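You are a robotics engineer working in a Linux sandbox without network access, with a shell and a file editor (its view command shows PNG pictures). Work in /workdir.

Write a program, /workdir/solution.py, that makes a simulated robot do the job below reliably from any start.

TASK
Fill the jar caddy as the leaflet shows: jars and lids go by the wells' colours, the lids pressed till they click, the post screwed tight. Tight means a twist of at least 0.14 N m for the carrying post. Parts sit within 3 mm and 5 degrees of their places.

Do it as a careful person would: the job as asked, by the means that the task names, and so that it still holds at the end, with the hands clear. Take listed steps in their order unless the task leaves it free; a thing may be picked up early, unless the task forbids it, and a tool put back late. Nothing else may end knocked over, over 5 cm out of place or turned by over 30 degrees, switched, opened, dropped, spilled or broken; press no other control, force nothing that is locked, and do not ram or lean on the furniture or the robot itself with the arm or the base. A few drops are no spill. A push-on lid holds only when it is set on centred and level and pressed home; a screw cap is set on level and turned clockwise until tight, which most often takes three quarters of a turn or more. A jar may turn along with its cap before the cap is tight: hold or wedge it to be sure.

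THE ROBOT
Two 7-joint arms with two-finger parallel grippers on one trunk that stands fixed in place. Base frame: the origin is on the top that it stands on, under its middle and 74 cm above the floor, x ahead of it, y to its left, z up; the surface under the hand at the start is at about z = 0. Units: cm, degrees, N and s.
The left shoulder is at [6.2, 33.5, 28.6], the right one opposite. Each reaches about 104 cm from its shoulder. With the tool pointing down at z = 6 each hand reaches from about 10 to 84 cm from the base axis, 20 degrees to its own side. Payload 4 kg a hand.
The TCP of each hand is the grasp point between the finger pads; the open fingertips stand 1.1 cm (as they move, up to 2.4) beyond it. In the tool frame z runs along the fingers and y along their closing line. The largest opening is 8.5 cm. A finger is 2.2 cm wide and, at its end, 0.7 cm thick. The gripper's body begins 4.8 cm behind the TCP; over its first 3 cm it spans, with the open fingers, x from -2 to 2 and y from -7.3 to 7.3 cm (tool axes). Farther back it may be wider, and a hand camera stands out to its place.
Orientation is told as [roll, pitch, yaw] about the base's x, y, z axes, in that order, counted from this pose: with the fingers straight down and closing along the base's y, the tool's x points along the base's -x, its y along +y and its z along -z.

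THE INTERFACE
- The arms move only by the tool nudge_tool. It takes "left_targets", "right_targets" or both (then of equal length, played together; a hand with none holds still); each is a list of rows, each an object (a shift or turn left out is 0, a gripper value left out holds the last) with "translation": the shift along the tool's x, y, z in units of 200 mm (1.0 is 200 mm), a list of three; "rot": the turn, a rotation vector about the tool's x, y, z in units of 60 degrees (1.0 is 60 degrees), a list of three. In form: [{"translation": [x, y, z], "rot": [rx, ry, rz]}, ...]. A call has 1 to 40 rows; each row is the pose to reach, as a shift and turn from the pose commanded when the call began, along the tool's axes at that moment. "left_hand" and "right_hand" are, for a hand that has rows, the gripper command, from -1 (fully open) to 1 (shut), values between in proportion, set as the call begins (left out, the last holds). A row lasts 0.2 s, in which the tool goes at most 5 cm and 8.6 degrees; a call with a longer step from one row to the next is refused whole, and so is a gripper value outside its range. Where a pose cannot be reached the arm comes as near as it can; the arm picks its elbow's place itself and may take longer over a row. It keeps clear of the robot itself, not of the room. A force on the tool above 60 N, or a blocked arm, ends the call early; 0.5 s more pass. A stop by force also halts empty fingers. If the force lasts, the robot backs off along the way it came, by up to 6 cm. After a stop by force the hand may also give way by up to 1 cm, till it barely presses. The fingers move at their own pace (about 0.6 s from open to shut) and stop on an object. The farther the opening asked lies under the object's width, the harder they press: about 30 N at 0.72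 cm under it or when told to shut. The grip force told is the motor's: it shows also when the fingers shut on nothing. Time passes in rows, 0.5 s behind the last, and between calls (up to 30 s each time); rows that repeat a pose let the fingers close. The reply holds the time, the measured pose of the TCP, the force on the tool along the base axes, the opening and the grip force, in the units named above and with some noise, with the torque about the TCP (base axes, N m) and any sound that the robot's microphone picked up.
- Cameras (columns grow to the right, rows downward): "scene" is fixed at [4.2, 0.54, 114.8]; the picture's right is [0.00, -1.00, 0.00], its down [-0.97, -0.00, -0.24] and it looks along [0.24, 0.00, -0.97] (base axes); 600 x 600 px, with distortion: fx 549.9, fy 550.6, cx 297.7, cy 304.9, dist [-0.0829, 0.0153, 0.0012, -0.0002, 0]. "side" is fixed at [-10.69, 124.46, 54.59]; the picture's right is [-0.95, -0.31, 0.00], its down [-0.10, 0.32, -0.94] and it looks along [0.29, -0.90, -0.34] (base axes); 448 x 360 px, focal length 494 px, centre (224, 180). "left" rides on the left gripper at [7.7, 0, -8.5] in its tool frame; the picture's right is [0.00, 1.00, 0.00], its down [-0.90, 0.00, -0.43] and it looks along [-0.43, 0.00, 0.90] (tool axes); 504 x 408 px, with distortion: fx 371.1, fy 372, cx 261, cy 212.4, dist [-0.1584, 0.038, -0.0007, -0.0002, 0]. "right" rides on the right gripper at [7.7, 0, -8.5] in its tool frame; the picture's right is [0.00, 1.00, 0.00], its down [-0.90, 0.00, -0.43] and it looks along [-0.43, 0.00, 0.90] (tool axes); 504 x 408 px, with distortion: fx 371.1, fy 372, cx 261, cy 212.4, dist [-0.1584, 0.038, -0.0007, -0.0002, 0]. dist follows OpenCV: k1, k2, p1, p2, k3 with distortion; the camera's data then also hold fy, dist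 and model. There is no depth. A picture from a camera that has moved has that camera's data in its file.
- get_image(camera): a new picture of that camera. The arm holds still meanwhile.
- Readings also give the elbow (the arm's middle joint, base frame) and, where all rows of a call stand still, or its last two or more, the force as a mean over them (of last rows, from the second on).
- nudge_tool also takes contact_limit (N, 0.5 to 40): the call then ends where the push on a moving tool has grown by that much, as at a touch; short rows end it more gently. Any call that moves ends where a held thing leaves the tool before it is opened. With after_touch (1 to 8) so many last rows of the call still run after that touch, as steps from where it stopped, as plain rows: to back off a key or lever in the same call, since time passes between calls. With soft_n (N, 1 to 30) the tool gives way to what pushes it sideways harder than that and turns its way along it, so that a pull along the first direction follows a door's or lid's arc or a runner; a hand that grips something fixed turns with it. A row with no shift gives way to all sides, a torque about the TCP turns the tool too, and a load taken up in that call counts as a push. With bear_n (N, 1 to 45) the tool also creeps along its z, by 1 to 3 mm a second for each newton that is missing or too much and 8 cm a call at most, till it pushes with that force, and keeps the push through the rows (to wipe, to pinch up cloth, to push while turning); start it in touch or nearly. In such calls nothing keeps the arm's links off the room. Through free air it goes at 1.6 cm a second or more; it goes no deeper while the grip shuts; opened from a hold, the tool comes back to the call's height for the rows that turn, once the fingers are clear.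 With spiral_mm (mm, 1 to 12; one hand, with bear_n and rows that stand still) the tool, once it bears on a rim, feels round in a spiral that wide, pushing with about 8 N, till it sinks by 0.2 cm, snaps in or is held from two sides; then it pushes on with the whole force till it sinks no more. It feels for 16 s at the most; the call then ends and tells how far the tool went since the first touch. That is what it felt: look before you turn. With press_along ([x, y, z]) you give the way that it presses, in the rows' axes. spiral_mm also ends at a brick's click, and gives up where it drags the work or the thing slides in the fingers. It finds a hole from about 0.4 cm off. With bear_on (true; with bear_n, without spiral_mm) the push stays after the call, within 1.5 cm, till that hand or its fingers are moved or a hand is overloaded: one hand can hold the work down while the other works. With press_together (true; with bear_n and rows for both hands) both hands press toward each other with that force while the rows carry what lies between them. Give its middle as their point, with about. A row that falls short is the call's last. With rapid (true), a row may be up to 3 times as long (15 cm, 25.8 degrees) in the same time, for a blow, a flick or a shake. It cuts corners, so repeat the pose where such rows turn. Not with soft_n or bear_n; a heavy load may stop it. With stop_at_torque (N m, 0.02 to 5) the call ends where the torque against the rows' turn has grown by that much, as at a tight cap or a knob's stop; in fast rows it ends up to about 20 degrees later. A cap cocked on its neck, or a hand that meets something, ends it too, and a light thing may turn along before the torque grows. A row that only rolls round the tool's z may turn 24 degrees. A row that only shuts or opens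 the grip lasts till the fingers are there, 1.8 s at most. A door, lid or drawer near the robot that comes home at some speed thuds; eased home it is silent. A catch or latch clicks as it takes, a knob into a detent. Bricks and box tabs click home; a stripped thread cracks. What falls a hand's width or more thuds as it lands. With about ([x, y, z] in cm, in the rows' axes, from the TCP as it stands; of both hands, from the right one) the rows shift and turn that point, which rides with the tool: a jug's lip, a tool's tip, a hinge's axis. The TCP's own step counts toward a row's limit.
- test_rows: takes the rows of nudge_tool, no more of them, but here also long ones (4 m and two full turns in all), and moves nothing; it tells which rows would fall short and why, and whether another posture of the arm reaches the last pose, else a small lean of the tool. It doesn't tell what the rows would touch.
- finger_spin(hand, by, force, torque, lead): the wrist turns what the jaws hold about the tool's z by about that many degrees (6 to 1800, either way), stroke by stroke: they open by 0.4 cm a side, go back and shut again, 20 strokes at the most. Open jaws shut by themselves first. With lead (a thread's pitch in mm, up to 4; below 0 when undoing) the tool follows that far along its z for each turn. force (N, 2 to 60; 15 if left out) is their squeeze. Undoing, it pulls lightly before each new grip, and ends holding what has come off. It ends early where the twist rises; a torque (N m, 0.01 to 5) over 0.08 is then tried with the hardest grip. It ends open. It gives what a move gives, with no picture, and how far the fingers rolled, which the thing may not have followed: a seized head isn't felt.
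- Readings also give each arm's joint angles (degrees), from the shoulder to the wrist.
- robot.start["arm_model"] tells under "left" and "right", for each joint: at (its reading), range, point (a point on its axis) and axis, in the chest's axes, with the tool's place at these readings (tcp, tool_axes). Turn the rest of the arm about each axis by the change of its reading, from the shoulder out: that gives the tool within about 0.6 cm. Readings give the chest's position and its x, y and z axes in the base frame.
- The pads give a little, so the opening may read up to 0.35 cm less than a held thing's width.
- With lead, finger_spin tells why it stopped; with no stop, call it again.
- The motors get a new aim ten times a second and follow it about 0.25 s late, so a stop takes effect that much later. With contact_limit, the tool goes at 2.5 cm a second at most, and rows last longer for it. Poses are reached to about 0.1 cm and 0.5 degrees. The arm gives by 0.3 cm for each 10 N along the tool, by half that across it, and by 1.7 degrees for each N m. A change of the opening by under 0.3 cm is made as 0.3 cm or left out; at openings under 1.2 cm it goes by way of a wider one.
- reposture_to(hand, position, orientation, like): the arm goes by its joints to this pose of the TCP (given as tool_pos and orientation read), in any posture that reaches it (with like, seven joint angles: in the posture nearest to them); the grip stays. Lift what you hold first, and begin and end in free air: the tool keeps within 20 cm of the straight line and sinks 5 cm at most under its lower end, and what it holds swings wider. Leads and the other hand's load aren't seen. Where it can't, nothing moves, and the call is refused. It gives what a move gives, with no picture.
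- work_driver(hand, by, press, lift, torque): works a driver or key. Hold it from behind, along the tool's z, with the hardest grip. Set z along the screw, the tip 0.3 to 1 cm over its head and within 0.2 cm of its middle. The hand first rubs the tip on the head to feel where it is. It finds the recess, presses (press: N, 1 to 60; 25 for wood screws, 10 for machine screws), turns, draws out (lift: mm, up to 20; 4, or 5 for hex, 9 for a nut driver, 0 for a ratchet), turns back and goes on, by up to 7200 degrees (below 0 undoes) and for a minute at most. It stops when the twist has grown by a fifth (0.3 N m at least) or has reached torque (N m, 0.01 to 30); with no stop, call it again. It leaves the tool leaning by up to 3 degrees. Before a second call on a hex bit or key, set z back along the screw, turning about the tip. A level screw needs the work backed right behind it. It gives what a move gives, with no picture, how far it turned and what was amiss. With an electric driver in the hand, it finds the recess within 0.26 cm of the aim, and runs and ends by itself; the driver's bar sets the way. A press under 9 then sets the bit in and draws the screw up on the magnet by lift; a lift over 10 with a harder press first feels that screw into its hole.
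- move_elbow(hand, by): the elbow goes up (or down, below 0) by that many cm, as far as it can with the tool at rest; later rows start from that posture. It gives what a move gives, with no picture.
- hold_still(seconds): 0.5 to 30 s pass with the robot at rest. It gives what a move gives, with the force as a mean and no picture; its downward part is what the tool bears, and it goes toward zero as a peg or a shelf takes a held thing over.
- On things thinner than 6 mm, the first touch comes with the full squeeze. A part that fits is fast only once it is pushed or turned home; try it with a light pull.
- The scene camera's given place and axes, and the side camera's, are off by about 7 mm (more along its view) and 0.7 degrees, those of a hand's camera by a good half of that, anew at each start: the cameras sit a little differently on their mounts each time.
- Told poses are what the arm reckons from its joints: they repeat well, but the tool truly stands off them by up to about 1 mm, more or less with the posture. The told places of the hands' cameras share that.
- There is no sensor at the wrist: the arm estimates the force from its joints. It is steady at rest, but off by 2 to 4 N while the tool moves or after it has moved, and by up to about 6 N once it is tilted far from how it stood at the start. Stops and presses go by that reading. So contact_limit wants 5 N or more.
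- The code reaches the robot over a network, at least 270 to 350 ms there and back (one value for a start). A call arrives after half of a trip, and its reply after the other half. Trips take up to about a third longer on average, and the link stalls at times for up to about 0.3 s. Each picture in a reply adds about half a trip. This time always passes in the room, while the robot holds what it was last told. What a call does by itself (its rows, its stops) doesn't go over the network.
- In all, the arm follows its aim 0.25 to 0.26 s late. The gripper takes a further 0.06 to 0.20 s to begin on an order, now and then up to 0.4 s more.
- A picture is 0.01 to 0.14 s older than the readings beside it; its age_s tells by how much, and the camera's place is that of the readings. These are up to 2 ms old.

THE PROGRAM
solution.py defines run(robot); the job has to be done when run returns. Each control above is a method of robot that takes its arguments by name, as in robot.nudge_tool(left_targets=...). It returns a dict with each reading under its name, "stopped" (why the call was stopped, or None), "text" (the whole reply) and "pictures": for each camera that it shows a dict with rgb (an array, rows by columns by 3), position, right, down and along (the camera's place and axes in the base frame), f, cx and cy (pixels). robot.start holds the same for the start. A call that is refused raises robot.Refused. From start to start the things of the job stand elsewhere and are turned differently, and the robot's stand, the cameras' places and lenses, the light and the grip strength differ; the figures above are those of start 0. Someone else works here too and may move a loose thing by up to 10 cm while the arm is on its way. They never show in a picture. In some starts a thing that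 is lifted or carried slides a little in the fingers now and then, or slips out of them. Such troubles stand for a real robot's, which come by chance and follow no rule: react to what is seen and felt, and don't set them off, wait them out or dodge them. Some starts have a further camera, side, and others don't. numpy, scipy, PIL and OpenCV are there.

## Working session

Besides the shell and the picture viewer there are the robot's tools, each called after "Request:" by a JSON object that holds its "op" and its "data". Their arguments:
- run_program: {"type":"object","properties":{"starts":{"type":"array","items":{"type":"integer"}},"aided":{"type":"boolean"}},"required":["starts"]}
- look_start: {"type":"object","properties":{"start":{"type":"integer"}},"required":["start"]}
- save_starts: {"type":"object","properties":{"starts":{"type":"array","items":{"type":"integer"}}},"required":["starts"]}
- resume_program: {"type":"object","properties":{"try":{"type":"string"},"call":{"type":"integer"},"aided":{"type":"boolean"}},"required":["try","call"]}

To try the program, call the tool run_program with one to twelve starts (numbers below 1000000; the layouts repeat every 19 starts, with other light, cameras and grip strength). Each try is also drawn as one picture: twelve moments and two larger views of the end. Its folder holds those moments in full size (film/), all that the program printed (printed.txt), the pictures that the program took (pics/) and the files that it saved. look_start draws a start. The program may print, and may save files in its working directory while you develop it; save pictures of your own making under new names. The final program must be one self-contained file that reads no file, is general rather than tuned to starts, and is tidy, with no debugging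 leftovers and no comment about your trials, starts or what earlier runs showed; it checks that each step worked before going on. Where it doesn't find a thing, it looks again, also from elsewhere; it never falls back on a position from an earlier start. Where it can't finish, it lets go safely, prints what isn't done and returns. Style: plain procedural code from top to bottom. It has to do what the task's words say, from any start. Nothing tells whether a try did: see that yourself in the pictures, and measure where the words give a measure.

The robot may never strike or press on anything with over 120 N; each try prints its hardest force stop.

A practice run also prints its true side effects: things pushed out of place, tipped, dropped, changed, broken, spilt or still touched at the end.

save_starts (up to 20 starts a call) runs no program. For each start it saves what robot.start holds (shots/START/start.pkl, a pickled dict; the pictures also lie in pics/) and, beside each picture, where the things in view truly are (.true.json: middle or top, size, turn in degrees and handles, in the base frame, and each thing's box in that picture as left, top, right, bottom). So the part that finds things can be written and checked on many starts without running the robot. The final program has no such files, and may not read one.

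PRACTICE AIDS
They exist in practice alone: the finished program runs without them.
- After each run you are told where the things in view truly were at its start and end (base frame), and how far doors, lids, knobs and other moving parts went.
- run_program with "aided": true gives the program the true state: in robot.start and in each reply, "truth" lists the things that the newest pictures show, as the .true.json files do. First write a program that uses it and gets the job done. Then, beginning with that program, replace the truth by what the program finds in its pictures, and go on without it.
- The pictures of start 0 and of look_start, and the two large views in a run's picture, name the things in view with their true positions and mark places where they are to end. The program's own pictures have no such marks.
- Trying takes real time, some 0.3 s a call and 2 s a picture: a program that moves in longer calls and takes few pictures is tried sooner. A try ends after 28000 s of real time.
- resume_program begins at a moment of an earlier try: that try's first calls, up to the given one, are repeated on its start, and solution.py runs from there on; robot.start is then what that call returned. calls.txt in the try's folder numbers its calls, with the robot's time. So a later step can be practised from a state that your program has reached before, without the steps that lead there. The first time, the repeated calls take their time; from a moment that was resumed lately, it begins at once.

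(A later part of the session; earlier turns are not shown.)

```bash
cd /workdir; cat src/a_base.py src/b_vision.py
```

```text
"""Fills the jar caddy: the jars, then the lids, then the carrying post.

Lengths are in cm, angles in degrees and forces in N. Every part is a body of
revolution, whose pose is the middle of its foot and the direction of its axis.
"""
from functools import cache

import cv2
import numpy as np
from scipy.optimize import least_squares, linear_sum_assignment
from scipy.spatial.transform import Rotation

# The leaflet's order, for the jars and again for the lids.
COLOURS = ('red', 'yellow', 'green', 'teal', 'orange', 'blue', 'black', 'purple')
FILLINGS = dict(zip(COLOURS, ('chilli', 'lemon', 'herb', 'herb', 'cumin', 'pale', 'black', 'pale')))
# Hue, its spread, and the saturations between which a paint begins to count.
PAINTS = {
    'red': (0, 20, .24, .42), 'yellow': (53, 13, .36, .52), 'green': (106, 22, .14, .30),
    'teal': (180, 26, .14, .30), 'orange': (28, 14, .34, .47), 'blue': (225, 20, .18, .34),
    'purple': (272, 24, .13, .28), 'chilli': (2, 20, .08, .25), 'lemon': (56, 15, .12, .30),
    'herb': (72, 26, .07, .20), 'cumin': (32, 15, .10, .25), 'wood': (30, 15, .17, .30),
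    'any': (0, 1e4, .14, .28)}

# solids: cylinders (from, to, radius) along the axis, for keeping clear.
# faces: cones (from, radius, to, radius, paint, weight), for recognising.
# rims: circles (station, radius, paint, side on which the body lies, what ends there).
# sides: cones (from, radius, to, radius, paint) whose flanks show as edges.
# mark: the station of the patch of colour that catches the eye; heights: where that patch is sought.
# plain: the match that a part in plain sight reaches.
SHAPES = {
    'jar': dict(
        solids=[(0, 6, 2.1)], plain=.75, mark=3.4, heights=(2.2, 3.2, 4.2, 5.4, 6.6),
        faces=[(2.4, 2.12, 4.4, 2.12, 'own', 3), (.45, 1.88, 2.3, 1.88, 'filling', .5),
               (4.6, 1.85, 5.5, 1.6, 'filling', .5), (5.5, 1.6, 5.5, 0, 'filling', 1),
               (.45, 0, .45, 1.88, 'filling', 1)],
        rims=[(2.4, 2.12, 'own', 1, 'band'), (4.4, 2.12, 'own', -1, 'band'),
              (5.5, 1.6, 'filling', -1, 'sunk'),
              (6, 1.7, 'filling', -1, 'mouth'), (.45, 1.88, 'filling', 1, 'body')],
        sides=[(2.6, 2.12, 4.25, 2.12, 'own'), (.7, 1.88, 2.1, 1.88, 'filling')]),
    'lid': dict(
        solids=[(0, 1.6, 2.3)], plain=.9, mark=.8, heights=(1.2, 2.2, 3.2, 4.4, 6, 8),
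        faces=[(0, 2.26, 1.5, 2.26, 'own', 1), (1.6, 2.2, 1.6, 0, 'own', 1), (0, 0, 0, 2.2, 'own', 1)],
        rims=[(.05, 2.26, 'own', 1, 'body'), (1.48, 2.25, 'own', -1, 'body'), (0, 1.93, 'own', 1, 'hole'),
              (1.48, 2.25, 'own', -1, 'bevel'), (1.6, 2.12, 'own', -1, 'bevel')],
        sides=[(.2, 2.27, 1.3, 2.27, 'own')]),
    'post': dict(
        solids=[(0, 1.7, 1.1), (1.7, 8.4, .6), (8.4, 11.2, 1.7)], plain=.58, mark=10, heights=(1.7, 2.6, 5, 8, 11, 14),
        faces=[(8.4, .65, 9.2, 1.7, 'own', 1), (9.2, 1.7, 10.9, 1.7, 'own', 1), (10.9, 1.7, 11.15, 1.45, 'own', 1),
               (11.15, 1.45, 11.15, 0, 'own', 1), (0, 1.1, 1.5, 1.1, 'metal', 1.5), (2, .6, 8.3, .6, 'metal', 1.5)],
        rims=[(0, 1.1, 'metal', 1, 'body'), (1.5, 1.1, 'metal', -1, 'disc'), (8.4, .65, 'own', 1, 'body'),
              (9.2, 1.7, 'own', 1, 'body'), (10.9, 1.7, 'own', -1, 'body'), (11.15, 1.45, 'own', -1, 'body')],
        sides=[(.2, 1.1, 1.3, 1.1, 'metal'), (2.4, .6, 5.1, .6, 'metal'), (5.4, .6, 8, .6, 'metal'),
               (9.4, 1.7, 10.7, 1.7, 'own')])}

CADDY_HALF, CADDY_TOP, STUD_TOP, RING_RADIUS, WELL_RADIUS = (13.2, 7.4), 3.1, 4.5, 2.79, 2.2
WELLS = np.array([(x, y, CADDY_TOP) for y in (4.1, -4.1) for x in (9.6, 3.2, -3.2, -9.6)])
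SEATS = {'jar': 1.3, 'lid': 6.35, 'post': 3.6}   # the height of a part's foot when it has been set in
ENTRIES = {'jar': 1.8, 'lid': .95, 'post': .9}   # how far a part sinks to there from where it meets the rim
CARRY_HEIGHTS = {'jar': 8.3, 'lid': 4.3, 'post': 4.3}   # the least height at which a part is carried
LID_HEIGHT, POST_LENGTH, KNOB_WIDTH = 1.6, 11.15, 3.4
POST_PITCH_MM, POST_STROKE, POST_TWIST = 1.25, 120, .25   # the twist in N m
MAT_HALF, MAT_TOP, MAT_PIN = (13.85, 12.95), .8, (9, -8.5)
LEAFLET_HALF, LEAFLET_LENGTH, LEAFLET_SLOPE = 21, 30.2, np.array([.5, 0, .866])
SILL_BEHIND, SILL_TOP, WALL_BEHIND = 14, 21, 20   # from the leaflet's foot

HANDS = {'left': 1, 'right': -1}
SHOULDERS = {hand: np.array([6, 33 * side, 28.58]) for hand, side in HANDS.items()}
JOINT_SIGNS = {'left': np.array([-1, 1, 1, 1, 1, 1, 1]), 'right': np.array([1, 1, -1, 1, -1, 1, -1])}
JOINT_LIMITS = np.array([175, 126, 175, 145, 175, 117, 175])
UPPER_ARM, FOREARM, WRIST_TO_TCP = 42.08, 31.44, 30.95
CAMERA_AT, CAMERA_ALONG = np.array([7.7, 0, -8.5]), np.array([-.4315, 0, .9021])
TOOL_DOWN = np.diag([-1., 1., -1.])
UP = np.array([0., 0., 1.])
SLIDING = np.eye(6)[[0, 1, 5]]   # the shifts and the turn of a thing that stays on the ground
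HOVER_HEIGHT = 17
MOST_SEARCHES = 6
KEPT_MAPS = 4
# By how much the fingers open wider than a part: to take it, to take it from a tight place, and to let go.
PICK_SLACKS, TIGHT_SLACKS, PUT_SLACKS = (2.2, 1.5, .9), (.9, .5), (1.2, .7)

# Places of the left hand's camera with the hand's yaw and pitch; the right hand mirrors them.
SURVEY = [((24, 56, 38), 195, 8), ((36, 62, 40), 265, 5), ((56, 50, 42), 195, 10), ((54, 16, 42), 170, 5),
          ((24, 15, 38), 170, 6), ((33, 6, 40), 90, 0), ((44, 36, 40), 75, 3), ((36, 12, 38), 15, 0)]
WIDER_SURVEY = [((42, 0, 44), 0, -5), ((44, 40, 44), 80, -12), ((26, 8, 42), 130, 10), ((22, 66, 42), 200, 5),
                ((30, 72, 42), 290, 0), ((42, 52, 44), 100, 0)]

STATE = {}   # the robot, its last readings, the cameras' corrections
ROOM = {}    # poses (x, y, yaw) of the caddy, the mats and the leaflet; the wells' colours
PARTS = {}   # the jars, the lids and the post, by name


class Trouble(Exception):
    """A step didn't work out."""


class Refusal(Trouble):
    """The robot refused a call, and nothing moved."""


# ---------------------------------------------------------------- geometry

def unit(v):
    return v / (np.linalg.norm(v, axis=-1, keepdims=True) + 1e-12)


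def dot(a, b):
    return (a * b).sum(-1)


def angle_between(a, b):
    return np.degrees(np.arccos(np.clip(dot(a, b), -1, 1)))


def circle(count):
    angles = np.linspace(0, 2 * np.pi, count, endpoint=False)
    return np.stack([np.cos(angles), np.sin(angles), 0 * angles], -1)


def frame_about(axis, toward=(.6, .48, .64)):
    """Three axes as columns: the third is axis, the first points to toward as well as it can."""
    toward = np.asarray(toward) + [1e-6, 2e-6, 0]
    first = unit(toward - dot(toward, axis)[..., None] * axis)
    return np.stack([first, np.cross(axis, first), axis], -1)


def from_flat(pose, local):
    """Points of a thing that stands at (x, y, yaw), in the base frame."""
    x, y, yaw = np.moveaxis(np.asarray(pose, float)[..., None], -2, 0)
    c, s = np.cos(np.radians(yaw)), np.sin(np.radians(yaw))
    a, b, z = np.atleast_2d(local).T
    return np.stack([x + c * a - s * b, y + s * a + c * b, z + 0 * x], -1)


def to_flat(pose, points):
    c, s = np.cos(np.radians(pose[2])), np.sin(np.radians(pose[2]))
    return (points - [pose[0], pose[1], 0]) @ np.array([[c, -s, 0], [s, c, 0], [0, 0, 1]])


def inside_by(pose, half, points):
    """How far points lie within a rectangle's outline; below 0 outside it."""
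    return (half - abs(to_flat(pose, points)[..., :2])).min(-1)


def ground_height(points):
    """The height at which a part would rest: on the table, a mat, the caddy, in a well or on what fills the well."""
    height = np.zeros(points.shape[:-1])
    for mat in ROOM.get('mats', []):
        height[inside_by(mat, MAT_HALF, points) > 0] = MAT_TOP
    if 'caddy' in ROOM:
        over = inside_by(ROOM['caddy'], CADDY_HALF, points) > 0
        levels = np.array([SEATS['lid'] + LID_HEIGHT * PARTS[f'{colour} lid']['placed']
                           if PARTS[f'{colour} jar']['placed'] else SEATS['jar'] for colour in ROOM['wells']])
        to_wells = np.linalg.norm(to_flat(ROOM['caddy'], points[over])[:, None, :2] - WELLS[:, :2], axis=-1)
        height[over] = np.where(to_wells.min(1) < WELL_RADIUS + .3, levels[to_wells.argmin(1)], CADDY_TOP)
    return height


def layout_middle():
    return np.mean([pose[1] for pose in ROOM['mats'] + [ROOM['caddy']]])


def rim_points(kind, foot, axis, count=12):
    """Points round both ends of each of a part's cylinders."""
    local = np.concatenate([radius * circle(count) + station * UP
                            for low, high, radius in SHAPES[kind]['solids'] for station in (low, high)])
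    return foot[..., None, :] + local @ np.swapaxes(frame_about(axis), -1, -2)


def mark_of(part):
    return part['foot'] + SHAPES[part['kind']]['mark'] * part['axis']


def finger_tip(opening):
    """How far the fingertips stand beyond the TCP; they swing on an arc."""
    return np.sqrt(5.7 ** 2 - (opening / 2 - .6) ** 2) - 3.3


def box_points(low, high, step):
    counts = [int(np.ceil((b - a) / step)) + 1 for a, b in zip(low, high)]
    grid = np.stack(np.meshgrid(*map(np.linspace, low, high, counts)), -1).reshape(-1, 3)
    return grid[np.isclose(grid, low).any(1) | np.isclose(grid, high).any(1)]


def finger_pieces(opening):
    """Pad, finger, knuckle and outer link of both fingers, as points in the tool's axes."""
    y, tip = opening / 2, finger_tip(opening)
    pieces = [box_points((-1.1, y, tip - 3.75), (1.1, y + .75, tip), .75),
              box_points((-.8, y + .7, tip - 4), (.8, y + 1.25, tip - .6), .9),
              np.concatenate([box_points((-1.5, y + .5, z), (1.5, y + 1.3 + 1.8 * k, z + .01), 1)
                              for k, z in ((0, tip - 3.4), (.5, tip - 4.1), (1, tip - 4.8))]),
              np.concatenate([box_points((-1.9, 0, z), (1.9, y + 3.1 + k * (3.9 - y) * .85, z + .01), 1.3)
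                              for k, z in ((0, min(tip - 5.8, -4.8)), (.5, -6), (1, -7.5), (1, -9))])]
    return pieces + [piece * [1, -1, 1] for piece in pieces]


# ---------------------------------------------------------------- pictures

def camera_pose(picture, mount=None):
    """The camera's place and axes, corrected for how it sits on the hand."""
    mount = STATE['mount'][picture['hand']] if mount is None else mount
    axes = picture['axes']
    return picture['eye'] + axes @ mount[:3], axes @ cv2.Rodrigues(np.radians(mount[3:]))[0]


def project(picture, points, mount=None):
    eye, axes = camera_pose(picture, mount)
    x, y, depth = np.moveaxis((points - eye) @ axes, -1, 0)
    depth = np.maximum(depth, .5)
    x, y = x / depth, y / depth
    k1, k2, p1, p2 = picture['dist'][:4]
    r2 = np.minimum(x * x + y * y, 1.5)
    gain = 1 + (k1 + k2 * r2) * r2 + 2 * (p1 * y + p2 * x)
    (fx, _, cx), (_, fy, cy) = picture['lens'][:2]
    return np.stack([fx * (x * gain + p2 * r2) + cx, fy * (y * gain + p1 * r2) + cy], -1)


def paint_over(mask, picture, points):
    eye, axes = camera_pose(picture)
    points = points[unit(points - eye) @ axes[:, 2] > .5]
    if len(points) > 2:
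        cv2.fillConvexPoly(mask, cv2.convexHull(project(picture, points).astype(np.int32)), 0)


def prepare_picture(raw, hand, opening):
    """A picture with its camera's data and the opening of the fingers that show in it."""
    u, _, v = np.linalg.svd(np.array([raw['right'], raw['down'], raw['along']], float).T)
    return dict(hand=hand, opening=opening, rgb=np.array(raw['rgb'], np.uint8), eye=np.array(raw['position'], float),
                axes=u @ v, dist=np.array(raw.get('dist', np.zeros(5)), float), maps={},
                lens=np.array([[raw['f'], 0, raw['cx']], [0, raw.get('fy', raw['f']), raw['cy']], [0, 0, 1.]]))


def open_view(picture, part=None, point=None):
    """Mask of the pixels that show neither the robot nor another part in front of point."""
    mask = np.ones(picture['rgb'].shape[:2], np.uint8)
    eye = picture['eye']
    tool = picture['axes'] @ np.array([[0, 1, 0], np.cross(CAMERA_ALONG, [0, 1, 0]), CAMERA_ALONG])
    for piece in finger_pieces(picture['opening']):
        paint_over(mask, picture, picture['eye'] + (piece - CAMERA_AT) @ tool.T)
    columns = [(shoulder[:2], 5, 32) for shoulder in SHOULDERS.values()] + [((2, 0), 6, 12), ((0, 0), 4, 40)]
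    bodies = [np.concatenate([radius * circle(12) + [x, y, z] for z in np.linspace(0, height, 9)])
              for (x, y), radius, height in columns]
    for other in PARTS.values():
        if other is not part and other['foot'] is not None:
            alike = part is not None and other['colour'] == part['colour'] and part['foot'] is None
            if alike or point is None or np.linalg.norm(mark_of(other) - eye) < np.linalg.norm(point - eye):
                bodies += list(rim_points(other['kind'], other['foot'], other['axis']).reshape(-1, 24, 3))
    for body in bodies:
        paint_over(mask, picture, body)
    return cv2.erode(mask, np.ones((5, 5), np.uint8), borderValue=0)


def find_white(pictures):
    """The gains that make the table before the robot grey and of a standard brightness in a camera's pictures."""
    spots = np.stack(np.meshgrid(np.arange(12, 42, .7), np.arange(-48, 48, .7), 0), -1).reshape(-1, 3)
    pixels = np.concatenate([look_up(picture['rgb'], places)[look_up(open_view(picture), places) > 0]
                             for picture in pictures for places in [project(picture, spots)]], dtype=np.float32)
    glaring = pixels.max(1) >= 250
    usable = pixels[~glaring & (pixels.min(1) > 30)]
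    tints = np.log(usable / usable.mean(1, keepdims=True))
    white = np.median(tints, 0)
    for _ in range(3):
        off = np.linalg.norm(tints - white, axis=1)
        white = np.median(tints[off <= np.percentile(off, 60)], 0)
    levels = np.r_[usable[off < .2].mean(1), pixels[glaring].mean(1)]
    return np.float32(np.exp(white) * np.percentile(levels, 60) / 192)


def ramp(values, low, high):
    return np.clip((values - low) / (high - low), 0, 1)


def make_map(picture, paint):
    """How much each pixel looks like the paint, from 0 to 1. For 'smooth', its colour in white light; for 'shade'
    and 'slate', how dark or like a mat it is; for 'edges', a complex number with twice the angle of the slope."""
    if paint == 'smooth':
        return cv2.GaussianBlur(np.float32(picture['rgb']), (0, 0), .8) / STATE['white'][picture['hand']]
    if paint == 'edges':
        logs = 2 * np.log(paint_map(picture, 'smooth') + 20)
        slopes = (cv2.Sobel(logs, -1, 1, 0) + 1j * cv2.Sobel(logs, -1, 0, 1)) / 8
        doubled = (slopes ** 2).sum(-1) / ((abs(slopes) ** 2).sum(-1) + .006)
        return cv2.GaussianBlur(doubled.real, (0, 0), 1.5) + 1j * cv2.GaussianBlur(doubled.imag, (0, 0), 1.5)
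    red, green, blue = cv2.split(paint_map(picture, 'smooth'))
    value = np.maximum(np.maximum(red, green), blue) + 20
    a, b = (red - (green + blue) / 2) / value, .866 * (green - blue) / value
    saturation, shade = np.hypot(a, b), -2 * np.log(value)
    if paint in PAINTS:
        hue, spread, low, high = PAINTS[paint]
< truncated lines 288-569 >
... views, feet, axes)
    return np.sqrt(colour) * (.3 + outline)


def match_part(part, views, marks, axes, step):
    """The best pose of a part near the guessed ones, by its colours. Gives the score, the foot and the axis."""
    mark = SHAPES[part['kind']]['mark']

    def score(rows):
        axes = unit(rows[:, 3:])
        feet = rows[:, :3] - mark * axes
        return match_score(part, views, feet, axes) - unrest(part['kind'], feet, axes)

    row, best = climb(score, np.c_[marks, axes], step, rounds=6, count=120)
    return best, row[:3] - mark * unit(row[3:]), unit(row[3:])


def part_outline(part, foot, axis, eye):
    """The edges that a part shows to the eye: points, tangents, outward directions and paints."""
    frame = frame_about(axis, eye - foot)
    away, _, level = (eye - foot) @ frame
    points, tangents, outward, shows = (a[0] for a in outline_points(part['kind'], np.array([away]), np.array([level])))
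    ends, paints = outline_table(part['kind'])[-2:]
    steps = np.r_[-1.5:0:.25, .5:12:.4]
    rays = points[:, None] + unit([away, 0, level] - points)[:, None] * steps[:, None]
    for low, r_low, high, r_high, paint, _ in SHAPES[part['kind']]['faces']:
        radii = np.interp(rays[..., 2], (low, high), (r_low, r_high), left=0, right=0)
        inside = np.hypot(rays[..., 0], rays[..., 1]) < radii - .06
        shows &= ~(inside & ((steps > 0) | ((ends == 'body') & (paints == paint))[:, None])).any(1)
    if part['placed']:
        shows &= (foot + points @ frame.T)[:, 2] > CADDY_TOP
    paints = np.array([paint_of(part, paint) for paint in paints])
    return tuple(a[shows] for a in (foot + points @ frame.T, tangents @ frame.T, outward @ frame.T, paints))


def fit_part(part, views, foot, axis, freedom):
    """Fits a part's pose to its edges, by the shifts and turns that are the rows of freedom.

    Gives the share of edges that agree, the foot and the axis.
    """
    if not views:
        return 0, foot, axis
    pivot = foot + SHAPES[part['kind']]['mark'] * axis
    values = np.zeros(len(freedom))

    def moved(points, values, inverse=False):
        shift, turn = np.split(values @ freedom, 2)
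        turn = cv2.Rodrigues(turn / 4)[0]
        return (points - pivot - shift) @ turn + pivot if inverse else (points - pivot) @ turn.T + pivot + shift

    for reach in (.45, .3, .2, .12, .12):
        base, tip = moved(np.array([foot, foot + axis]), values)
        edges = [find_edges(picture, mask, part_outline(part, base, tip - base, camera_pose(picture)[0]), reach)
                 for picture, mask in views]
        fixed = [moved(edge[0], values, inverse=True) for edge in edges]

        def errors(values):
            return np.concatenate([
                dot(project(picture, moved(points, values)) - edge[1], edge[2]) / grain(picture, pivot)
                for (picture, _), points, edge in zip(views, fixed, edges)])

        values = least_squares(lambda v: np.r_[soften(errors(v), max(.8, 6 * reach)), v], values, max_nfev=10).x
    base, tip = moved(np.array([foot, foot + axis]), values)
    return (abs(errors(values)) < 1.3).sum() / (sum(edge[3] for edge in edges) + 5), base, tip - base


def grain(picture, point):
    """The pixels by which an edge at this point may well be off."""
    return max(1, 28 / np.linalg.norm(point - picture['eye']))


def views_of(part, pictures, point):
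    """The pictures that have the point in their field, each with its mask."""
    inside = [picture for picture in pictures
              if (abs(project(picture, point) - picture['lens'][:2, 2]) < picture['lens'][:2, 2] + 20).all()]
    return [(picture, open_view(picture, part, point)) for picture in inside]


def strayed(points):
    """Whether points lie where a part only gets by accident: on the caddy or far out to the side."""
    return (inside_by(ROOM['caddy'], CADDY_HALF, points) > 0) | (abs(points[..., 1] - layout_middle()) > 61)


def colour_spots(part, pictures, anywhere):
    """The places over the table at which the pictures agree best on a crisp patch of the part's colour."""
    across = layout_middle() + (np.arange(-90, 91) if anywhere else np.arange(-61, 62))
    spots = np.meshgrid(np.arange(-6, 72), across, SHAPES[part['kind']]['heights'])
    spots = np.stack(spots, -1).reshape(-1, 3)
    spots = spots[spots[:, 2] > ground_height(spots) + .5]
    sheet = [up * LEAFLET_SLOPE + [0, across, 0] for up in (2, 10, 20, 30) for across in range(-21, 22, 6)]
    total, count = np.zeros(len(spots)), np.zeros(len(spots))
    for picture in pictures:
        mask = open_view(picture, part)
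        paint_over(mask, picture, from_flat(ROOM['leaflet'], sheet))
        if not anywhere:
            paint_over(mask, picture, from_flat(ROOM['caddy'], box_points((-13.5, -7.7, 0), (13.5, 7.7, CADDY_TOP), 5)))
        image, width = paint_map(picture, part['colour']) * mask, 500 / picture['eye'][2]
        patch = cv2.blur(image, (int(3 * width),) * 2) - .7 * cv2.blur(image, (int(7 * width),) * 2)
        patch *= cv2.blur(abs(paint_map(picture, 'edges')) * mask, (int(4 * width),) * 2) ** 2
        pixels = project(picture, spots)
        total += look_up(np.maximum(patch, 0) ** (1 / 3) * mask, pixels)
        count += look_up(mask, pixels)
    merit, chosen = total / (count + 1) / (1 + .02 * spots[:, 2] + .7 * strayed(spots)), []
    while len(chosen) < 10 and merit.max() > .04:
        chosen.append(spots[merit.argmax()])
        merit[np.linalg.norm(spots[:, :2] - chosen[-1][:2], axis=1) < 2.5] = 0
    return chosen


def wrong_way_round(views, foot, axis):
    """Whether a lid shows its hollow, which is darker than the rim, where its top should be, or the reverse."""
    radii = np.array([1.2, 1.4, 1.55, 1.7, 1.8, 1.95, 2.05])
    rings = (circle(24) @ frame_about(axis).T)[:, None] * radii[:, None]
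    vote = 0
    for picture, mask in views:
        sight = camera_pose(picture)[0] - foot - LID_HEIGHT / 2 * axis
        facing = unit(sight) @ axis
        pixels = project(picture, foot + LID_HEIGHT * (facing > 0) * axis + rings)
        shades = look_up(paint_map(picture, 'shade'), pixels)[look_up(mask, pixels).min(1) > 0]
        if len(shades) > 7 and abs(facing) > .25:
            hollow = np.median(shades[:, :5].max(1) - shades[:, 5:].min(1))
            limit = .2 + 4 / np.linalg.norm(sight)
            vote += np.clip(hollow - limit, -.3, .3) * facing / np.linalg.norm(sight)
    return vote > 0


def judge_pose(part, views, foot, axis, freedom=np.eye(6), resting=True):
    """Fits a guessed pose to the edges. Gives how sure the result is (1 for a plain sight), the foot and the axis."""
    agreed, foot, axis = fit_part(part, views, foot, axis, freedom)
    if resting and part['kind'] == 'lid' and wrong_way_round(views, foot, axis):
        agreed, foot, axis = fit_part(part, views, foot + LID_HEIGHT * axis, -axis, freedom)
    sure = agreed * np.sqrt(part_scores(part, views, foot[None], axis[None])[0, 0])
    return (sure - resting * unrest(part['kind'], foot, axis)) / SHAPES[part['kind']]['plain'], foot, axis


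def pose_at(part, views, spot, spread=1.):
    """Tries a part standing, lying and leaning near a spot. Gives the best sureness, foot and axis."""
    leaning = [np.cos(slant) * UP + np.sin(slant) * circle(12) for slant in (.35, .7, 1.1)]
    families = [(UP[None], 300, (0, 0, 0)), (circle(36), 900, (.15, .15, .04)),
                (np.vstack(leaning), 600, (.15, .15, .1))]
    mark, best = SHAPES[part['kind']]['mark'], (0, None, None)
    for rank, (axes, count, turn) in enumerate(families):
        axes = np.resize(axes, (int(count * spread ** 3), 3))
        marks = spot + np.random.default_rng(0).normal(size=axes.shape) * [spread, spread, .7]
        marks[:, 2] -= ground_gap(part['kind'], marks - mark * axes, axes) * (np.arange(len(axes)) % 5 > 0)
        score, foot, axis = match_part(part, views, marks, axes, np.r_[.6, .6, .4, turn])
        if score < .25:
            continue
        poses = [(foot, axis), (foot + 2 * mark * axis, -axis)]
        for pose in poses[:2 if part['kind'] == 'jar' else 1]:
            sure, foot, axis = judge_pose(part, views, *pose)
            best = max(best, (sure - .03 * rank, foot, axis), key=lambda match: match[0])
        if best[0] > .9:
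            break
    return best


def lying_pose(kind, foot, axis):
    """The pose in which a part that lies this way rests on the ground, across a mat's edge if need be."""
    stations, radii = np.array([(station, radius) for low, high, radius in SHAPES[kind]['solids']
                                for station in np.linspace(low + .2, high - .3, 14)]).T
    level = unit(axis * [1, 1, 0])
    heights = ground_height(foot + stations[:, None] * level) + radii
    slopes = np.arange(-.4, .4, .005)[:, None]
    feet = (heights - slopes * stations).max(1)
    best = (feet + slopes[:, 0] * stations[-1] / 2).argmin()
    return np.r_[foot[:2], feet[best]], unit(level + slopes[best] * UP)


def is_propped(part, foot, axis):
    """Whether the ground or another part holds up the high side of a part that leans."""
    points = rim_points(part['kind'], foot, axis, 24)
    gaps = points[:, 2] - ground_height(points)
    gaps = np.min([gaps - gaps.min()] + [solid_distance(other, points) for other in PARTS.values()
                                         if other is not part and other['foot'] is not None], axis=0)
    aside = (points - points.mean(0))[:, :2]
    return (gaps[aside @ aside[points[:, 2].argmin()] < 0] < .4).any()


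def settle(part, views, sure, foot, axis):
    """Takes a part to stand or lie on the ground if that fits the views as well as the pose found."""
    tilt, kind = angle_between(axis, UP), part['kind']
    mark = foot + SHAPES[kind]['mark'] * axis
    if abs(tilt - 90) > 65:
        flat = np.sign(axis[2]) * UP
        base = mark - SHAPES[kind]['mark'] * flat
        rises = ground_height(mark + circle(8)) - rim_points(kind, base, flat)[:, 2].min()
        base = base + rises[abs(rises).argmin()] * UP
    elif abs(tilt - 90) < 20:
        base, flat = lying_pose(kind, foot, axis)
    else:
        return sure, foot, axis
    rise = (base + SHAPES[kind]['mark'] * flat - mark)[2]
    if abs(rise) > (1.5 if len(views) == 1 else .7):
        return sure, foot, axis
    if len(views) == 1:
        ray = mark - camera_pose(views[0][0])[0]
        base = base + rise * (ray / ray[2] - UP)
    match = judge_pose(part, views, base, flat, SLIDING)
    leeway = .03 if angle_between(axis, flat) > 6 and is_propped(part, foot, axis) else .3
    return match if match[0] > sure - leeway else (sure, foot, axis)


def track_part(part, pictures):
    """Measures a part's pose anew, starting from where it was. Gives the sureness, the foot and the axis."""
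    views = views_of(part, pictures, mark_of(part))
    if not views:
        return 0, None, None
    match = judge_pose(part, views, part['foot'], part['axis'], .3 * SLIDING)
    if match[0] < .7:
        other = pose_at(part, views, mark_of(part), 1.2)
        if other[0] > max(match[0] + .15, .3):
            return settle(part, views, *other)
    return match


def top_of(part, pictures):
    """Where the top of a jar in its well, or of the lid on it, is seen; the jar may have been knocked askew."""
    views, base = views_of(part, pictures, mark_of(part)), np.r_[part['foot'][:2], SEATS['jar']]
    axes = [UP, *unit(UP + .17 * circle(6))]
    matches = [judge_pose(part, views, base + (part['foot'] - base)[2] * axis, axis, resting=False) for axis in axes]
    _, foot, axis = max(matches, key=lambda match: match[0] + .1 * (match is matches[0]))
    return foot + SHAPES[part['kind']]['solids'][0][1] * axis


def share_in_view(part, picture):
    points = rim_points(part['kind'], part['foot'], part['axis'])
    return look_up(open_view(picture, part, mark_of(part)), project(picture, points)).mean()


def detect_part(part, pictures, spread):
    """The most likely pose of a part in the pictures. Gives the sureness, the foot and the axis."""
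    if part['kind'] == 'post' and part['last'] is not None:   # on the stud, its knob doesn't stand out by its colour
        foot = seat_of(part) - .3 * UP
        match = judge_pose(part, views_of(part, pictures, foot + POST_LENGTH * UP), foot, UP)
        if match[0] > .56:
            return match
    best = (0, None, None)
    for spot in colour_spots(part, pictures, anywhere=spread > 1 and part['searches'] > 0):
        if best[0] < .8:
            sure, foot, axis = pose_at(part, views_of(part, pictures, spot), spot, spread)
            best = max(best, (sure - .15 * strayed(spot), foot, axis), key=lambda match: match[0])
    return best


def find_parts(pictures, least):
    """Looks in the pictures for all parts whose place isn't known; the plain ones claim their places first."""
    for needed, spread in ((.7, 1), (least, 1.8)):
        for part in sorted(PARTS.values(), key=lambda part: ('lid', 'post', 'jar').index(part['kind'])):
            if part['foot'] is None:
                sure, foot, axis = detect_part(part, pictures, spread)
                if sure > needed:
                    _, part['foot'], part['axis'] = settle(part, views_of(part, pictures, foot), sure, foot, axis)
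    for kind in ('jar', 'lid'):
        sort_colours([part for part in PARTS.values() if part['kind'] == kind and part['foot'] is not None
                      and not part['placed']], pictures)


def sort_colours(parts, pictures):
    """Deals out the poses found among parts of one kind so that their colours match best on the whole."""
    poses = [(part['foot'], part['axis'], views_of(part, pictures, mark_of(part))) for part in parts]
    likeness = [[part_scores(part, views, foot[None], axis[None])[0, 0] + .05 * (foot is part['foot'])
                 for foot, axis, views in poses] for part in parts]
    for part, k in zip(parts, linear_sum_assignment(-np.reshape(likeness, (len(parts),) * 2))[1]):
        part['foot'], part['axis'], _ = poses[k]


def solid_distance(part, points):
    along = (points - part['foot']) @ part['axis']
    across = np.sqrt(np.maximum(dot(points - part['foot'], points - part['foot']) - along ** 2, 0))
    return np.min([corner_distance(abs(along - (low + high) / 2) - (high - low) / 2, across - radius)
                   for low, high, radius in SHAPES[part['kind']]['solids']], axis=0)


def corner_distance(*gaps):
    """The distance from a body, given how far a point lies beyond each of its faces."""
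    return np.sqrt(sum(np.maximum(gap, 0) ** 2 for gap in gaps)) + np.minimum(np.max(gaps, axis=0), 0)


def list_parts():
    PARTS.clear()
    for kind, colour in [(kind, colour) for kind in ('jar', 'lid') for colour in COLOURS] + [('post', 'wood')]:
        name = 'post' if kind == 'post' else f'{colour} {kind}'
        PARTS[name] = dict(name=name, kind=kind, colour=colour, foot=None, axis=None, placed=False,
                           fast=False, askew=False, last=None, searches=0)
```

```bash
cd /workdir; sed -n 92,376p src/b_vision.py
```

```text
        hue, spread, low, high = PAINTS[paint]
        glare = 1 + .8 * ramp(cv2.blur(np.float32(np.max(cv2.split(picture['rgb']), 0)), (3, 3)), 238, 253)
        off = ((np.degrees(np.arctan2(b, a)) - hue + 180) % 360 - 180) / spread / glare
        return np.exp(-off ** 2) * ramp(saturation * np.sqrt(glare), low, high)
    if paint == 'shade':
        return shade
    if paint == 'slate':
        return 2 * shade + 6 * np.clip((blue - red) / value, -.1, .2)
    if paint == 'metal':
        blurred = cv2.GaussianBlur(shade, (0, 0), 1)
        slope = np.hypot(cv2.Sobel(blurred, -1, 1, 0), cv2.Sobel(blurred, -1, 0, 1)) / 8
        return cv2.GaussianBlur(ramp(slope, .015, .08) * ramp(saturation, .35, .2), (0, 0), 1.5)
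    size = int(np.clip(2400 / picture['eye'][2], 50, 240)) | 1
    blurred = cv2.GaussianBlur(shade, (0, 0), 3)
    if paint == 'black':
        around = cv2.morphologyEx(blurred, cv2.MORPH_OPEN, np.ones((size, size), np.uint8))
        likeness = ramp(shade - around, .25, .7) * ramp(shade, -10.1, -9.5)
    else:
        likeness = ramp(shade - cv2.medianBlur(np.uint8((blurred + 12) * 40), size) / 40 + 12, .7, -.3)
    return np.float32(likeness * ramp(saturation, .3, .15))


def paint_map(picture, paint):
    """A picture's map for a paint. Maps are large, so a picture keeps only those used last."""
    maps = picture['maps']
    maps[paint] = maps.pop(paint) if paint in maps else make_map(picture, paint)
    if len(maps) > KEPT_MAPS:
        del maps[next(iter(maps))]
    return maps[paint]


def look_up(image, pixels):
    """The image's values at the nearest pixels; its border stands for all that lies outside."""
    return image[np.clip(pixels[..., 1] + .5, 0, image.shape[0] - 1).astype(int),
                 np.clip(pixels[..., 0] + .5, 0, image.shape[1] - 1).astype(int)]


def climb(score, guesses, step, rounds=7, count=300):
    """The best scoring row near the guesses, by trying ever smaller changes of the best ones."""
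    random = np.random.default_rng(0)
    for k in range(rounds):
        scores = np.concatenate([score(guesses[first:first + 400]) for first in range(0, len(guesses), 400)])
        best = guesses[np.argsort(-scores)[:max(3, 24 - 4 * k)]]
        changes = random.normal(size=(count, len(step))) * step * .68 ** k
        guesses = np.concatenate([best, best[random.integers(len(best), size=count)] + changes])
    scores = score(guesses)
    return guesses[scores.argmax()], scores.max()


def find_edges(picture, mask, outline, reach):
    """Seeks an outline's edges across its line. Gives the points, the pixels found, the normals, their number."""
    points, tangents, outward, paints = outline
    pixels = project(picture, points)
    normals = unit(project(picture, points + .01 * tangents) - pixels) @ [[0, 1], [-1, 0]]
    normals *= np.sign(dot(normals, project(picture, points + .01 * outward) - pixels) + 1e-9)[:, None]
    scales = picture['lens'][0, 0] / np.linalg.norm(points - picture['eye'], axis=1)
    seen = (look_up(mask, pixels + 2 * normals) & look_up(mask, pixels - 2 * normals)) > 0
    points, pixels, normals, scales, paints = (a[seen] for a in (points, pixels, normals, scales, paints))
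    if not seen.any():
        return points, pixels, normals, 0
    spans = np.maximum(reach * scales, 2)[:, None]
    steps = np.arange(-np.ceil(spans.max()) - 4, np.ceil(spans.max()) + 4.1, .5)
    lines = np.float32(pixels[:, None] + steps[:, None] * normals[:, None])
    likeness = np.zeros(lines.shape[:2])
    for paint in set(paints):
        likeness[paints == paint] = look_up(paint_map(picture, paint), lines[paints == paint])
    colours = cv2.remap(paint_map(picture, 'smooth'), lines, None, cv2.INTER_LINEAR, borderMode=cv2.BORDER_REPLICATE)
    slopes = np.linalg.norm(colours[:, 8:-4] - colours[:, 4:-8], axis=-1) * look_up(mask, lines[:, 6:-6])
    drops = np.clip(likeness[:, :-12] - likeness[:, 12:], 0, 1)
    drops[paints == 'metal'] = 0
    steps = steps[6:-6]
    peaks = (slopes >= np.roll(slopes, 1, 1)) & (slopes >= np.roll(slopes, -1, 1)) & (abs(steps) <= spans)
    merit = np.sqrt(slopes) * (.25 + drops) * np.exp(-.7 * (steps / spans) ** 2) * peaks
    best = merit.argmax(1)[:, None]
    top = np.take_along_axis(slopes, best, 1)
    weights = np.maximum(slopes - .7 * top, 0) * (abs(steps - steps[best]) <= 2) + 1e-12
    shifts = (weights @ steps / weights.sum(1))[:, None]
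    found = (merit.max(1) > 0) & (top[:, 0] > 5)
    return points[found], (pixels + shifts * normals)[found], normals[found], seen.sum()


def soften(errors, scale):
    """Residuals whose squares grow only slowly for outliers."""
    return np.sign(errors) * scale * np.sqrt(np.log1p((errors / scale) ** 2))


# ---------------------------------------------------------------- finding the caddy, the mats and the leaflet

def find_flat(pictures, paint, inner, outer, low, high):
    """The pose (x, y, yaw) at which the inner points show most of the paint and the outer ones least."""
    masks = [open_view(picture) for picture in pictures]

    def score(poses):
        total = count = 0
        for picture, mask in zip(pictures, masks):
            ins, outs = (project(picture, from_flat(poses, local)) for local in (inner, outer))
            seen = look_up(mask, ins) & look_up(mask, outs)
            image = paint_map(picture, paint)
            total = total + seen * np.clip(look_up(image, ins) - look_up(image, outs), -.5, 1)
            count = count + seen
        return (total / (count + .3)).mean(-1)

    guesses = np.random.default_rng(0).uniform(low, high, (3000, 3))
    pose = climb(score, guesses, np.array([2, 2, 6]))[0]
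    return climb(score, pose[None], np.array([1, 1, 5]))


def border_pairs(half, height, offsets):
    """Pairs of points inside and outside a rectangle's border."""
    along = np.linspace(-.85, .85, 9)
    places = np.array([p for side in (-1, 1) for t in along for p in ((side, t), (t, side))])
    normals = np.trunc(places)
    return [np.concatenate([np.c_[places * half + sign * offset * normals, np.full(len(places), height)]
                            for offset in offsets]) for sign in (-1, 1)]


def ring_outline(pose):
    around = circle(32)
    local = (WELLS[:, None] + RING_RADIUS * around).reshape(-1, 3)
    outward = from_flat((0, 0, pose[2]), np.tile(around, (len(WELLS), 1)))
    return from_flat(pose, local), np.cross(UP, outward), outward, np.repeat(ROOM['wells'], len(around))


def ring_likeness(pictures, pose, radii):
    """For each well and each colour, how much of that colour lies round the well."""
    total, count = np.zeros((len(WELLS), len(COLOURS))), np.zeros((len(WELLS), 1))
    local = WELLS[:, None, None] + circle(24)[:, None] * np.array(radii)[:, None]
    for picture in pictures:
        pixels = project(picture, from_flat(pose, local.reshape(-1, 3)).reshape(local.shape))
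        seen = look_up(open_view(picture), pixels).min(-1)
        count += seen.sum(1, keepdims=True)
        for k, colour in enumerate(COLOURS):
            total[:, k] += (look_up(paint_map(picture, colour), pixels).max(-1) * seen).sum(1)
    return total / (count + 3)


def fit_caddy(pictures, reaches, calibrate=False):
    """Fits the caddy's pose to its rings, and the cameras' mounts if asked. Gives the share of edges that agree."""
    masks = [open_view(picture) for picture in pictures]
    start = ROOM['caddy']
    for reach in reaches:
        pose = ROOM['caddy']
        edges = [find_edges(picture, mask, ring_outline(pose), reach) for picture, mask in zip(pictures, masks)]

        def errors(values):
            mounts = dict(zip(HANDS, values[3:].reshape(-1, 6)))
            return np.concatenate([
                dot(project(picture, from_flat(values[:3], to_flat(pose, points)), mounts.get(picture['hand']))
                    - pixels, normals) for picture, (points, pixels, normals, _) in zip(pictures, edges)])

        values = np.concatenate([pose, *STATE['mount'].values()]) if calibrate else pose
        values = least_squares(lambda v: np.r_[soften(errors(v), max(.7, 4 * reach)), (v[:3] - start) * [1, 1, 2],
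                                               v[3:]], values, max_nfev=12).x
        ROOM['caddy'] = values[:3]
        STATE['mount'].update(zip(HANDS, values[3:].reshape(-1, 6)))
    return (abs(errors(values)) < 1.5).sum() / (sum(edge[3] for edge in edges) + 10)


def find_caddy(pictures):
    """Finds the caddy by its outline and reads the colours of its wells."""
    pose, score = find_flat(pictures, 'any', *border_pairs(CADDY_HALF, CADDY_TOP, (.7, 1.6)),
                            (15, -35, 0), (58, 35, 180))
    if score < .25:
        return False
    radii = (2, 2.3, 2.55, 2.8, 3.1)
    if 'wells' in ROOM:
        order = [COLOURS.index(colour) for colour in ROOM['wells']]
        pose = max((pose, pose + [0, 0, 180]), key=lambda p: ring_likeness(pictures, p, radii)[:, order].trace())
    else:
        likeness = ring_likeness(pictures, pose, radii)
        ROOM['wells'] = [COLOURS[k] for k in linear_sum_assignment(-likeness)[1]]
    ROOM['caddy'] = pose
    return True


def find_furniture(pictures):
    """Finds the two mats beside the caddy and the leaflet behind it."""
    pairs = border_pairs(MAT_HALF, MAT_TOP, (.3, .7, 1.4))
    ROOM['mats'] = []
    for hand, side in HANDS.items():
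        own = [picture for picture in pictures if picture['hand'] == hand]
        near, far = sorted(ROOM['caddy'][1] + side * np.array([18, 44]))
        pose, score = find_flat(own, 'slate', *pairs, (26, near, -18), (44, far, 18))
        if score > .3:
            ROOM['mats'].append(pose)
    drawings = [(15, 6.2), (5, 6), (-5, 7.5), (-15, 7.1), (15, 20.3), (5, 20.2), (-5, 20.2), (-15, 20.2)]
    shifts = [((0, 0), (0, -4.6)), ((-2.5, -.5), (-2.5, -4.6)), ((2.5, .3), (2.5, -3.8)),
              ((2, .8), (2, 4.4)), ((-2.5, .3), (-2.5, 4.4)), ((3, 0), (5, -1.5)), ((-3, -.5), (-5, 1.5))]
    inked, blank = (np.array([(up + shift[k][1]) * LEAFLET_SLOPE + [0, across + shift[k][0], 0]
                              for across, up in drawings for shift in shifts]) for k in (0, 1))
    ahead = [picture for picture in pictures if picture['axes'][0, 2] > .05]
    ROOM['leaflet'] = find_flat(ahead, 'shade', inked, blank, (42, -28, -15), (64, 28, 15))[0]


# ---------------------------------------------------------------- finding the parts

def paint_of(part, paint):
    return {'own': part['colour'], 'filling': FILLINGS.get(part['colour'])}.get(paint, paint)


@cache
def outline_table(kind):
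    """Sample places on a part's rims and flanks: station, radius, direction, side of the body, kind of edge, paint."""
    samples = [(station, radius, way, side, end, paint)
               for station, radius, paint, side, end in SHAPES[kind]['rims'] for way in circle(int(16 * radius))]
    samples += [(low + share * (high - low), r_low + share * (r_high - r_low), (0, side, 0), 0, 'flank', paint)
                for low, r_low, high, r_high, paint in SHAPES[kind]['sides']
                for side in (-1, 1) for share in np.linspace(0, 1, 5)]
    return [np.array(column) for column in zip(*samples)]


def outline_points(kind, away, level, step=1):
    """For eyes at (away, 0, level) in a part's axes: its edges' points, tangents, outward directions, which show."""
    stations, radii, ways, sides, ends, _ = (column[::step] for column in outline_table(kind))
    away, rise, flank = away[:, None], level[:, None] - stations, ends == 'flank'
    ways = unit(ways + (flank * radii / np.sqrt(np.maximum(away ** 2 - radii ** 2, .1)))[..., None] * [1, 0, 0])
    near = (away * ways[..., 0] - radii) / np.hypot(away, rise)
    end_shows = (rise * sides < 0) & (ends != 'band')
    from_end = np.select([ends == 'body', ends == 'sunk', ends == 'mouth', ends == 'bevel'],
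                         [near < -.03, near < .15, near > .25, (near > .25) & (np.hypot(away, rise) < 17)], True)
    shows = np.where(end_shows, from_end, (near > .08) & ~np.isin(ends, ('mouth', 'bevel', 'hole')))
    shows = np.where(flank, (away > 1.3 * radii) & (away > .25 * abs(rise)), shows)
    tangents = np.where(flank[:, None], UP, ways[..., [1, 0, 2]] * [-1, 1, 0])
    outward = np.where((flank | end_shows)[..., None], ways, -sides[:, None] * UP)
    return radii[:, None] * ways + stations[:, None] * UP, tangents, outward, shows


@cache
def face_points(kind):
    """Sample points of a part's faces, with their normals, weights and paints."""
    samples = []
    for low, r_low, high, r_high, paint, weight in SHAPES[kind]['faces']:
        length = np.hypot(high - low, r_high - r_low)
        shares = (np.arange(np.ceil(length / 1.2)) + .5) / np.ceil(length / 1.2)
        for share in shares:
            radius = r_low + share * (r_high - r_low)
            around = circle(10 if radius > .8 else 6)
            for outward in around[around[:, 0] > (-2 if abs(r_high - r_low) > .5 else .2)]:
                samples.append((radius * outward + (low + share * (high - low)) * UP,
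                                ((high - low) * outward + (r_low - r_high) * UP) / length,
                                weight * radius * length / len(shares) / len(around), paint))
    return [np.array(column) for column in zip(*samples)]


def part_scores(part, views, feet, axes):
    """For poses of a part: how well the views show its colours there, and how well its outline."""
    local, normals, areas, paints = face_points(part['kind'])
    totals, shown = 0, .15
    for picture, mask in views:
        eye = camera_pose(picture)[0]
        frames = np.swapaxes(frame_about(axes, eye - feet), 1, 2)
        away, _, level = dot(frames, (eye - feet)[:, None]).T
        weights = areas * np.maximum(dot(normals, unit(np.c_[away, 0 * away, level][:, None] - local)), 0)
        pixels = project(picture, feet[:, None] + local @ frames)
        seen = weights * look_up(mask, pixels)
        likeness = np.zeros(seen.shape)
        for paint in set(paints):
            likeness[:, paints == paint] = look_up(paint_map(picture, paint_of(part, paint)),
                                                   pixels[:, paints == paint])
        points, tangents, _, shows = outline_points(part['kind'], away, level, 3)
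        pixels, ahead = (project(picture, feet[:, None] + p @ frames) for p in (points, points + .01 * tangents))
        shows = shows * look_up(mask, pixels)
        crisp = -(look_up(paint_map(picture, 'edges'), pixels) * (unit(ahead - pixels) @ [1, -1j]) ** 2).real
        weight = (seen.sum(1) / (weights.sum(1) + 1e-9)) ** 2 * np.minimum(40 / np.hypot(away, level), 1)
        totals += weight * np.array([dot(seen, likeness) / (seen.sum(1) + 1e-9),
                                     dot(shows, crisp) / (shows.sum(1) + 1)])
        shown += weight
    return np.maximum(totals / shown, 0) if views else np.zeros((2, len(feet)))


def ground_gap(kind, feet, axes):
    points = rim_points(kind, feet, axes, 8)
    return (points[..., 2] - ground_height(points)).min(-1)


def unrest(kind, feet, axes):
    """A penalty for poses that sink into what is under them or float above it."""
    gap = ground_gap(kind, feet, axes)
    return .12 * np.maximum(-gap - .15, 0) + .09 * np.clip(gap - .3, 0, 3)


def match_score(part, views, feet, axes):
    colour, outline = part_scores(part, views, feet, axes)
    return np.sqrt(colour) * (.3 + outline)
```

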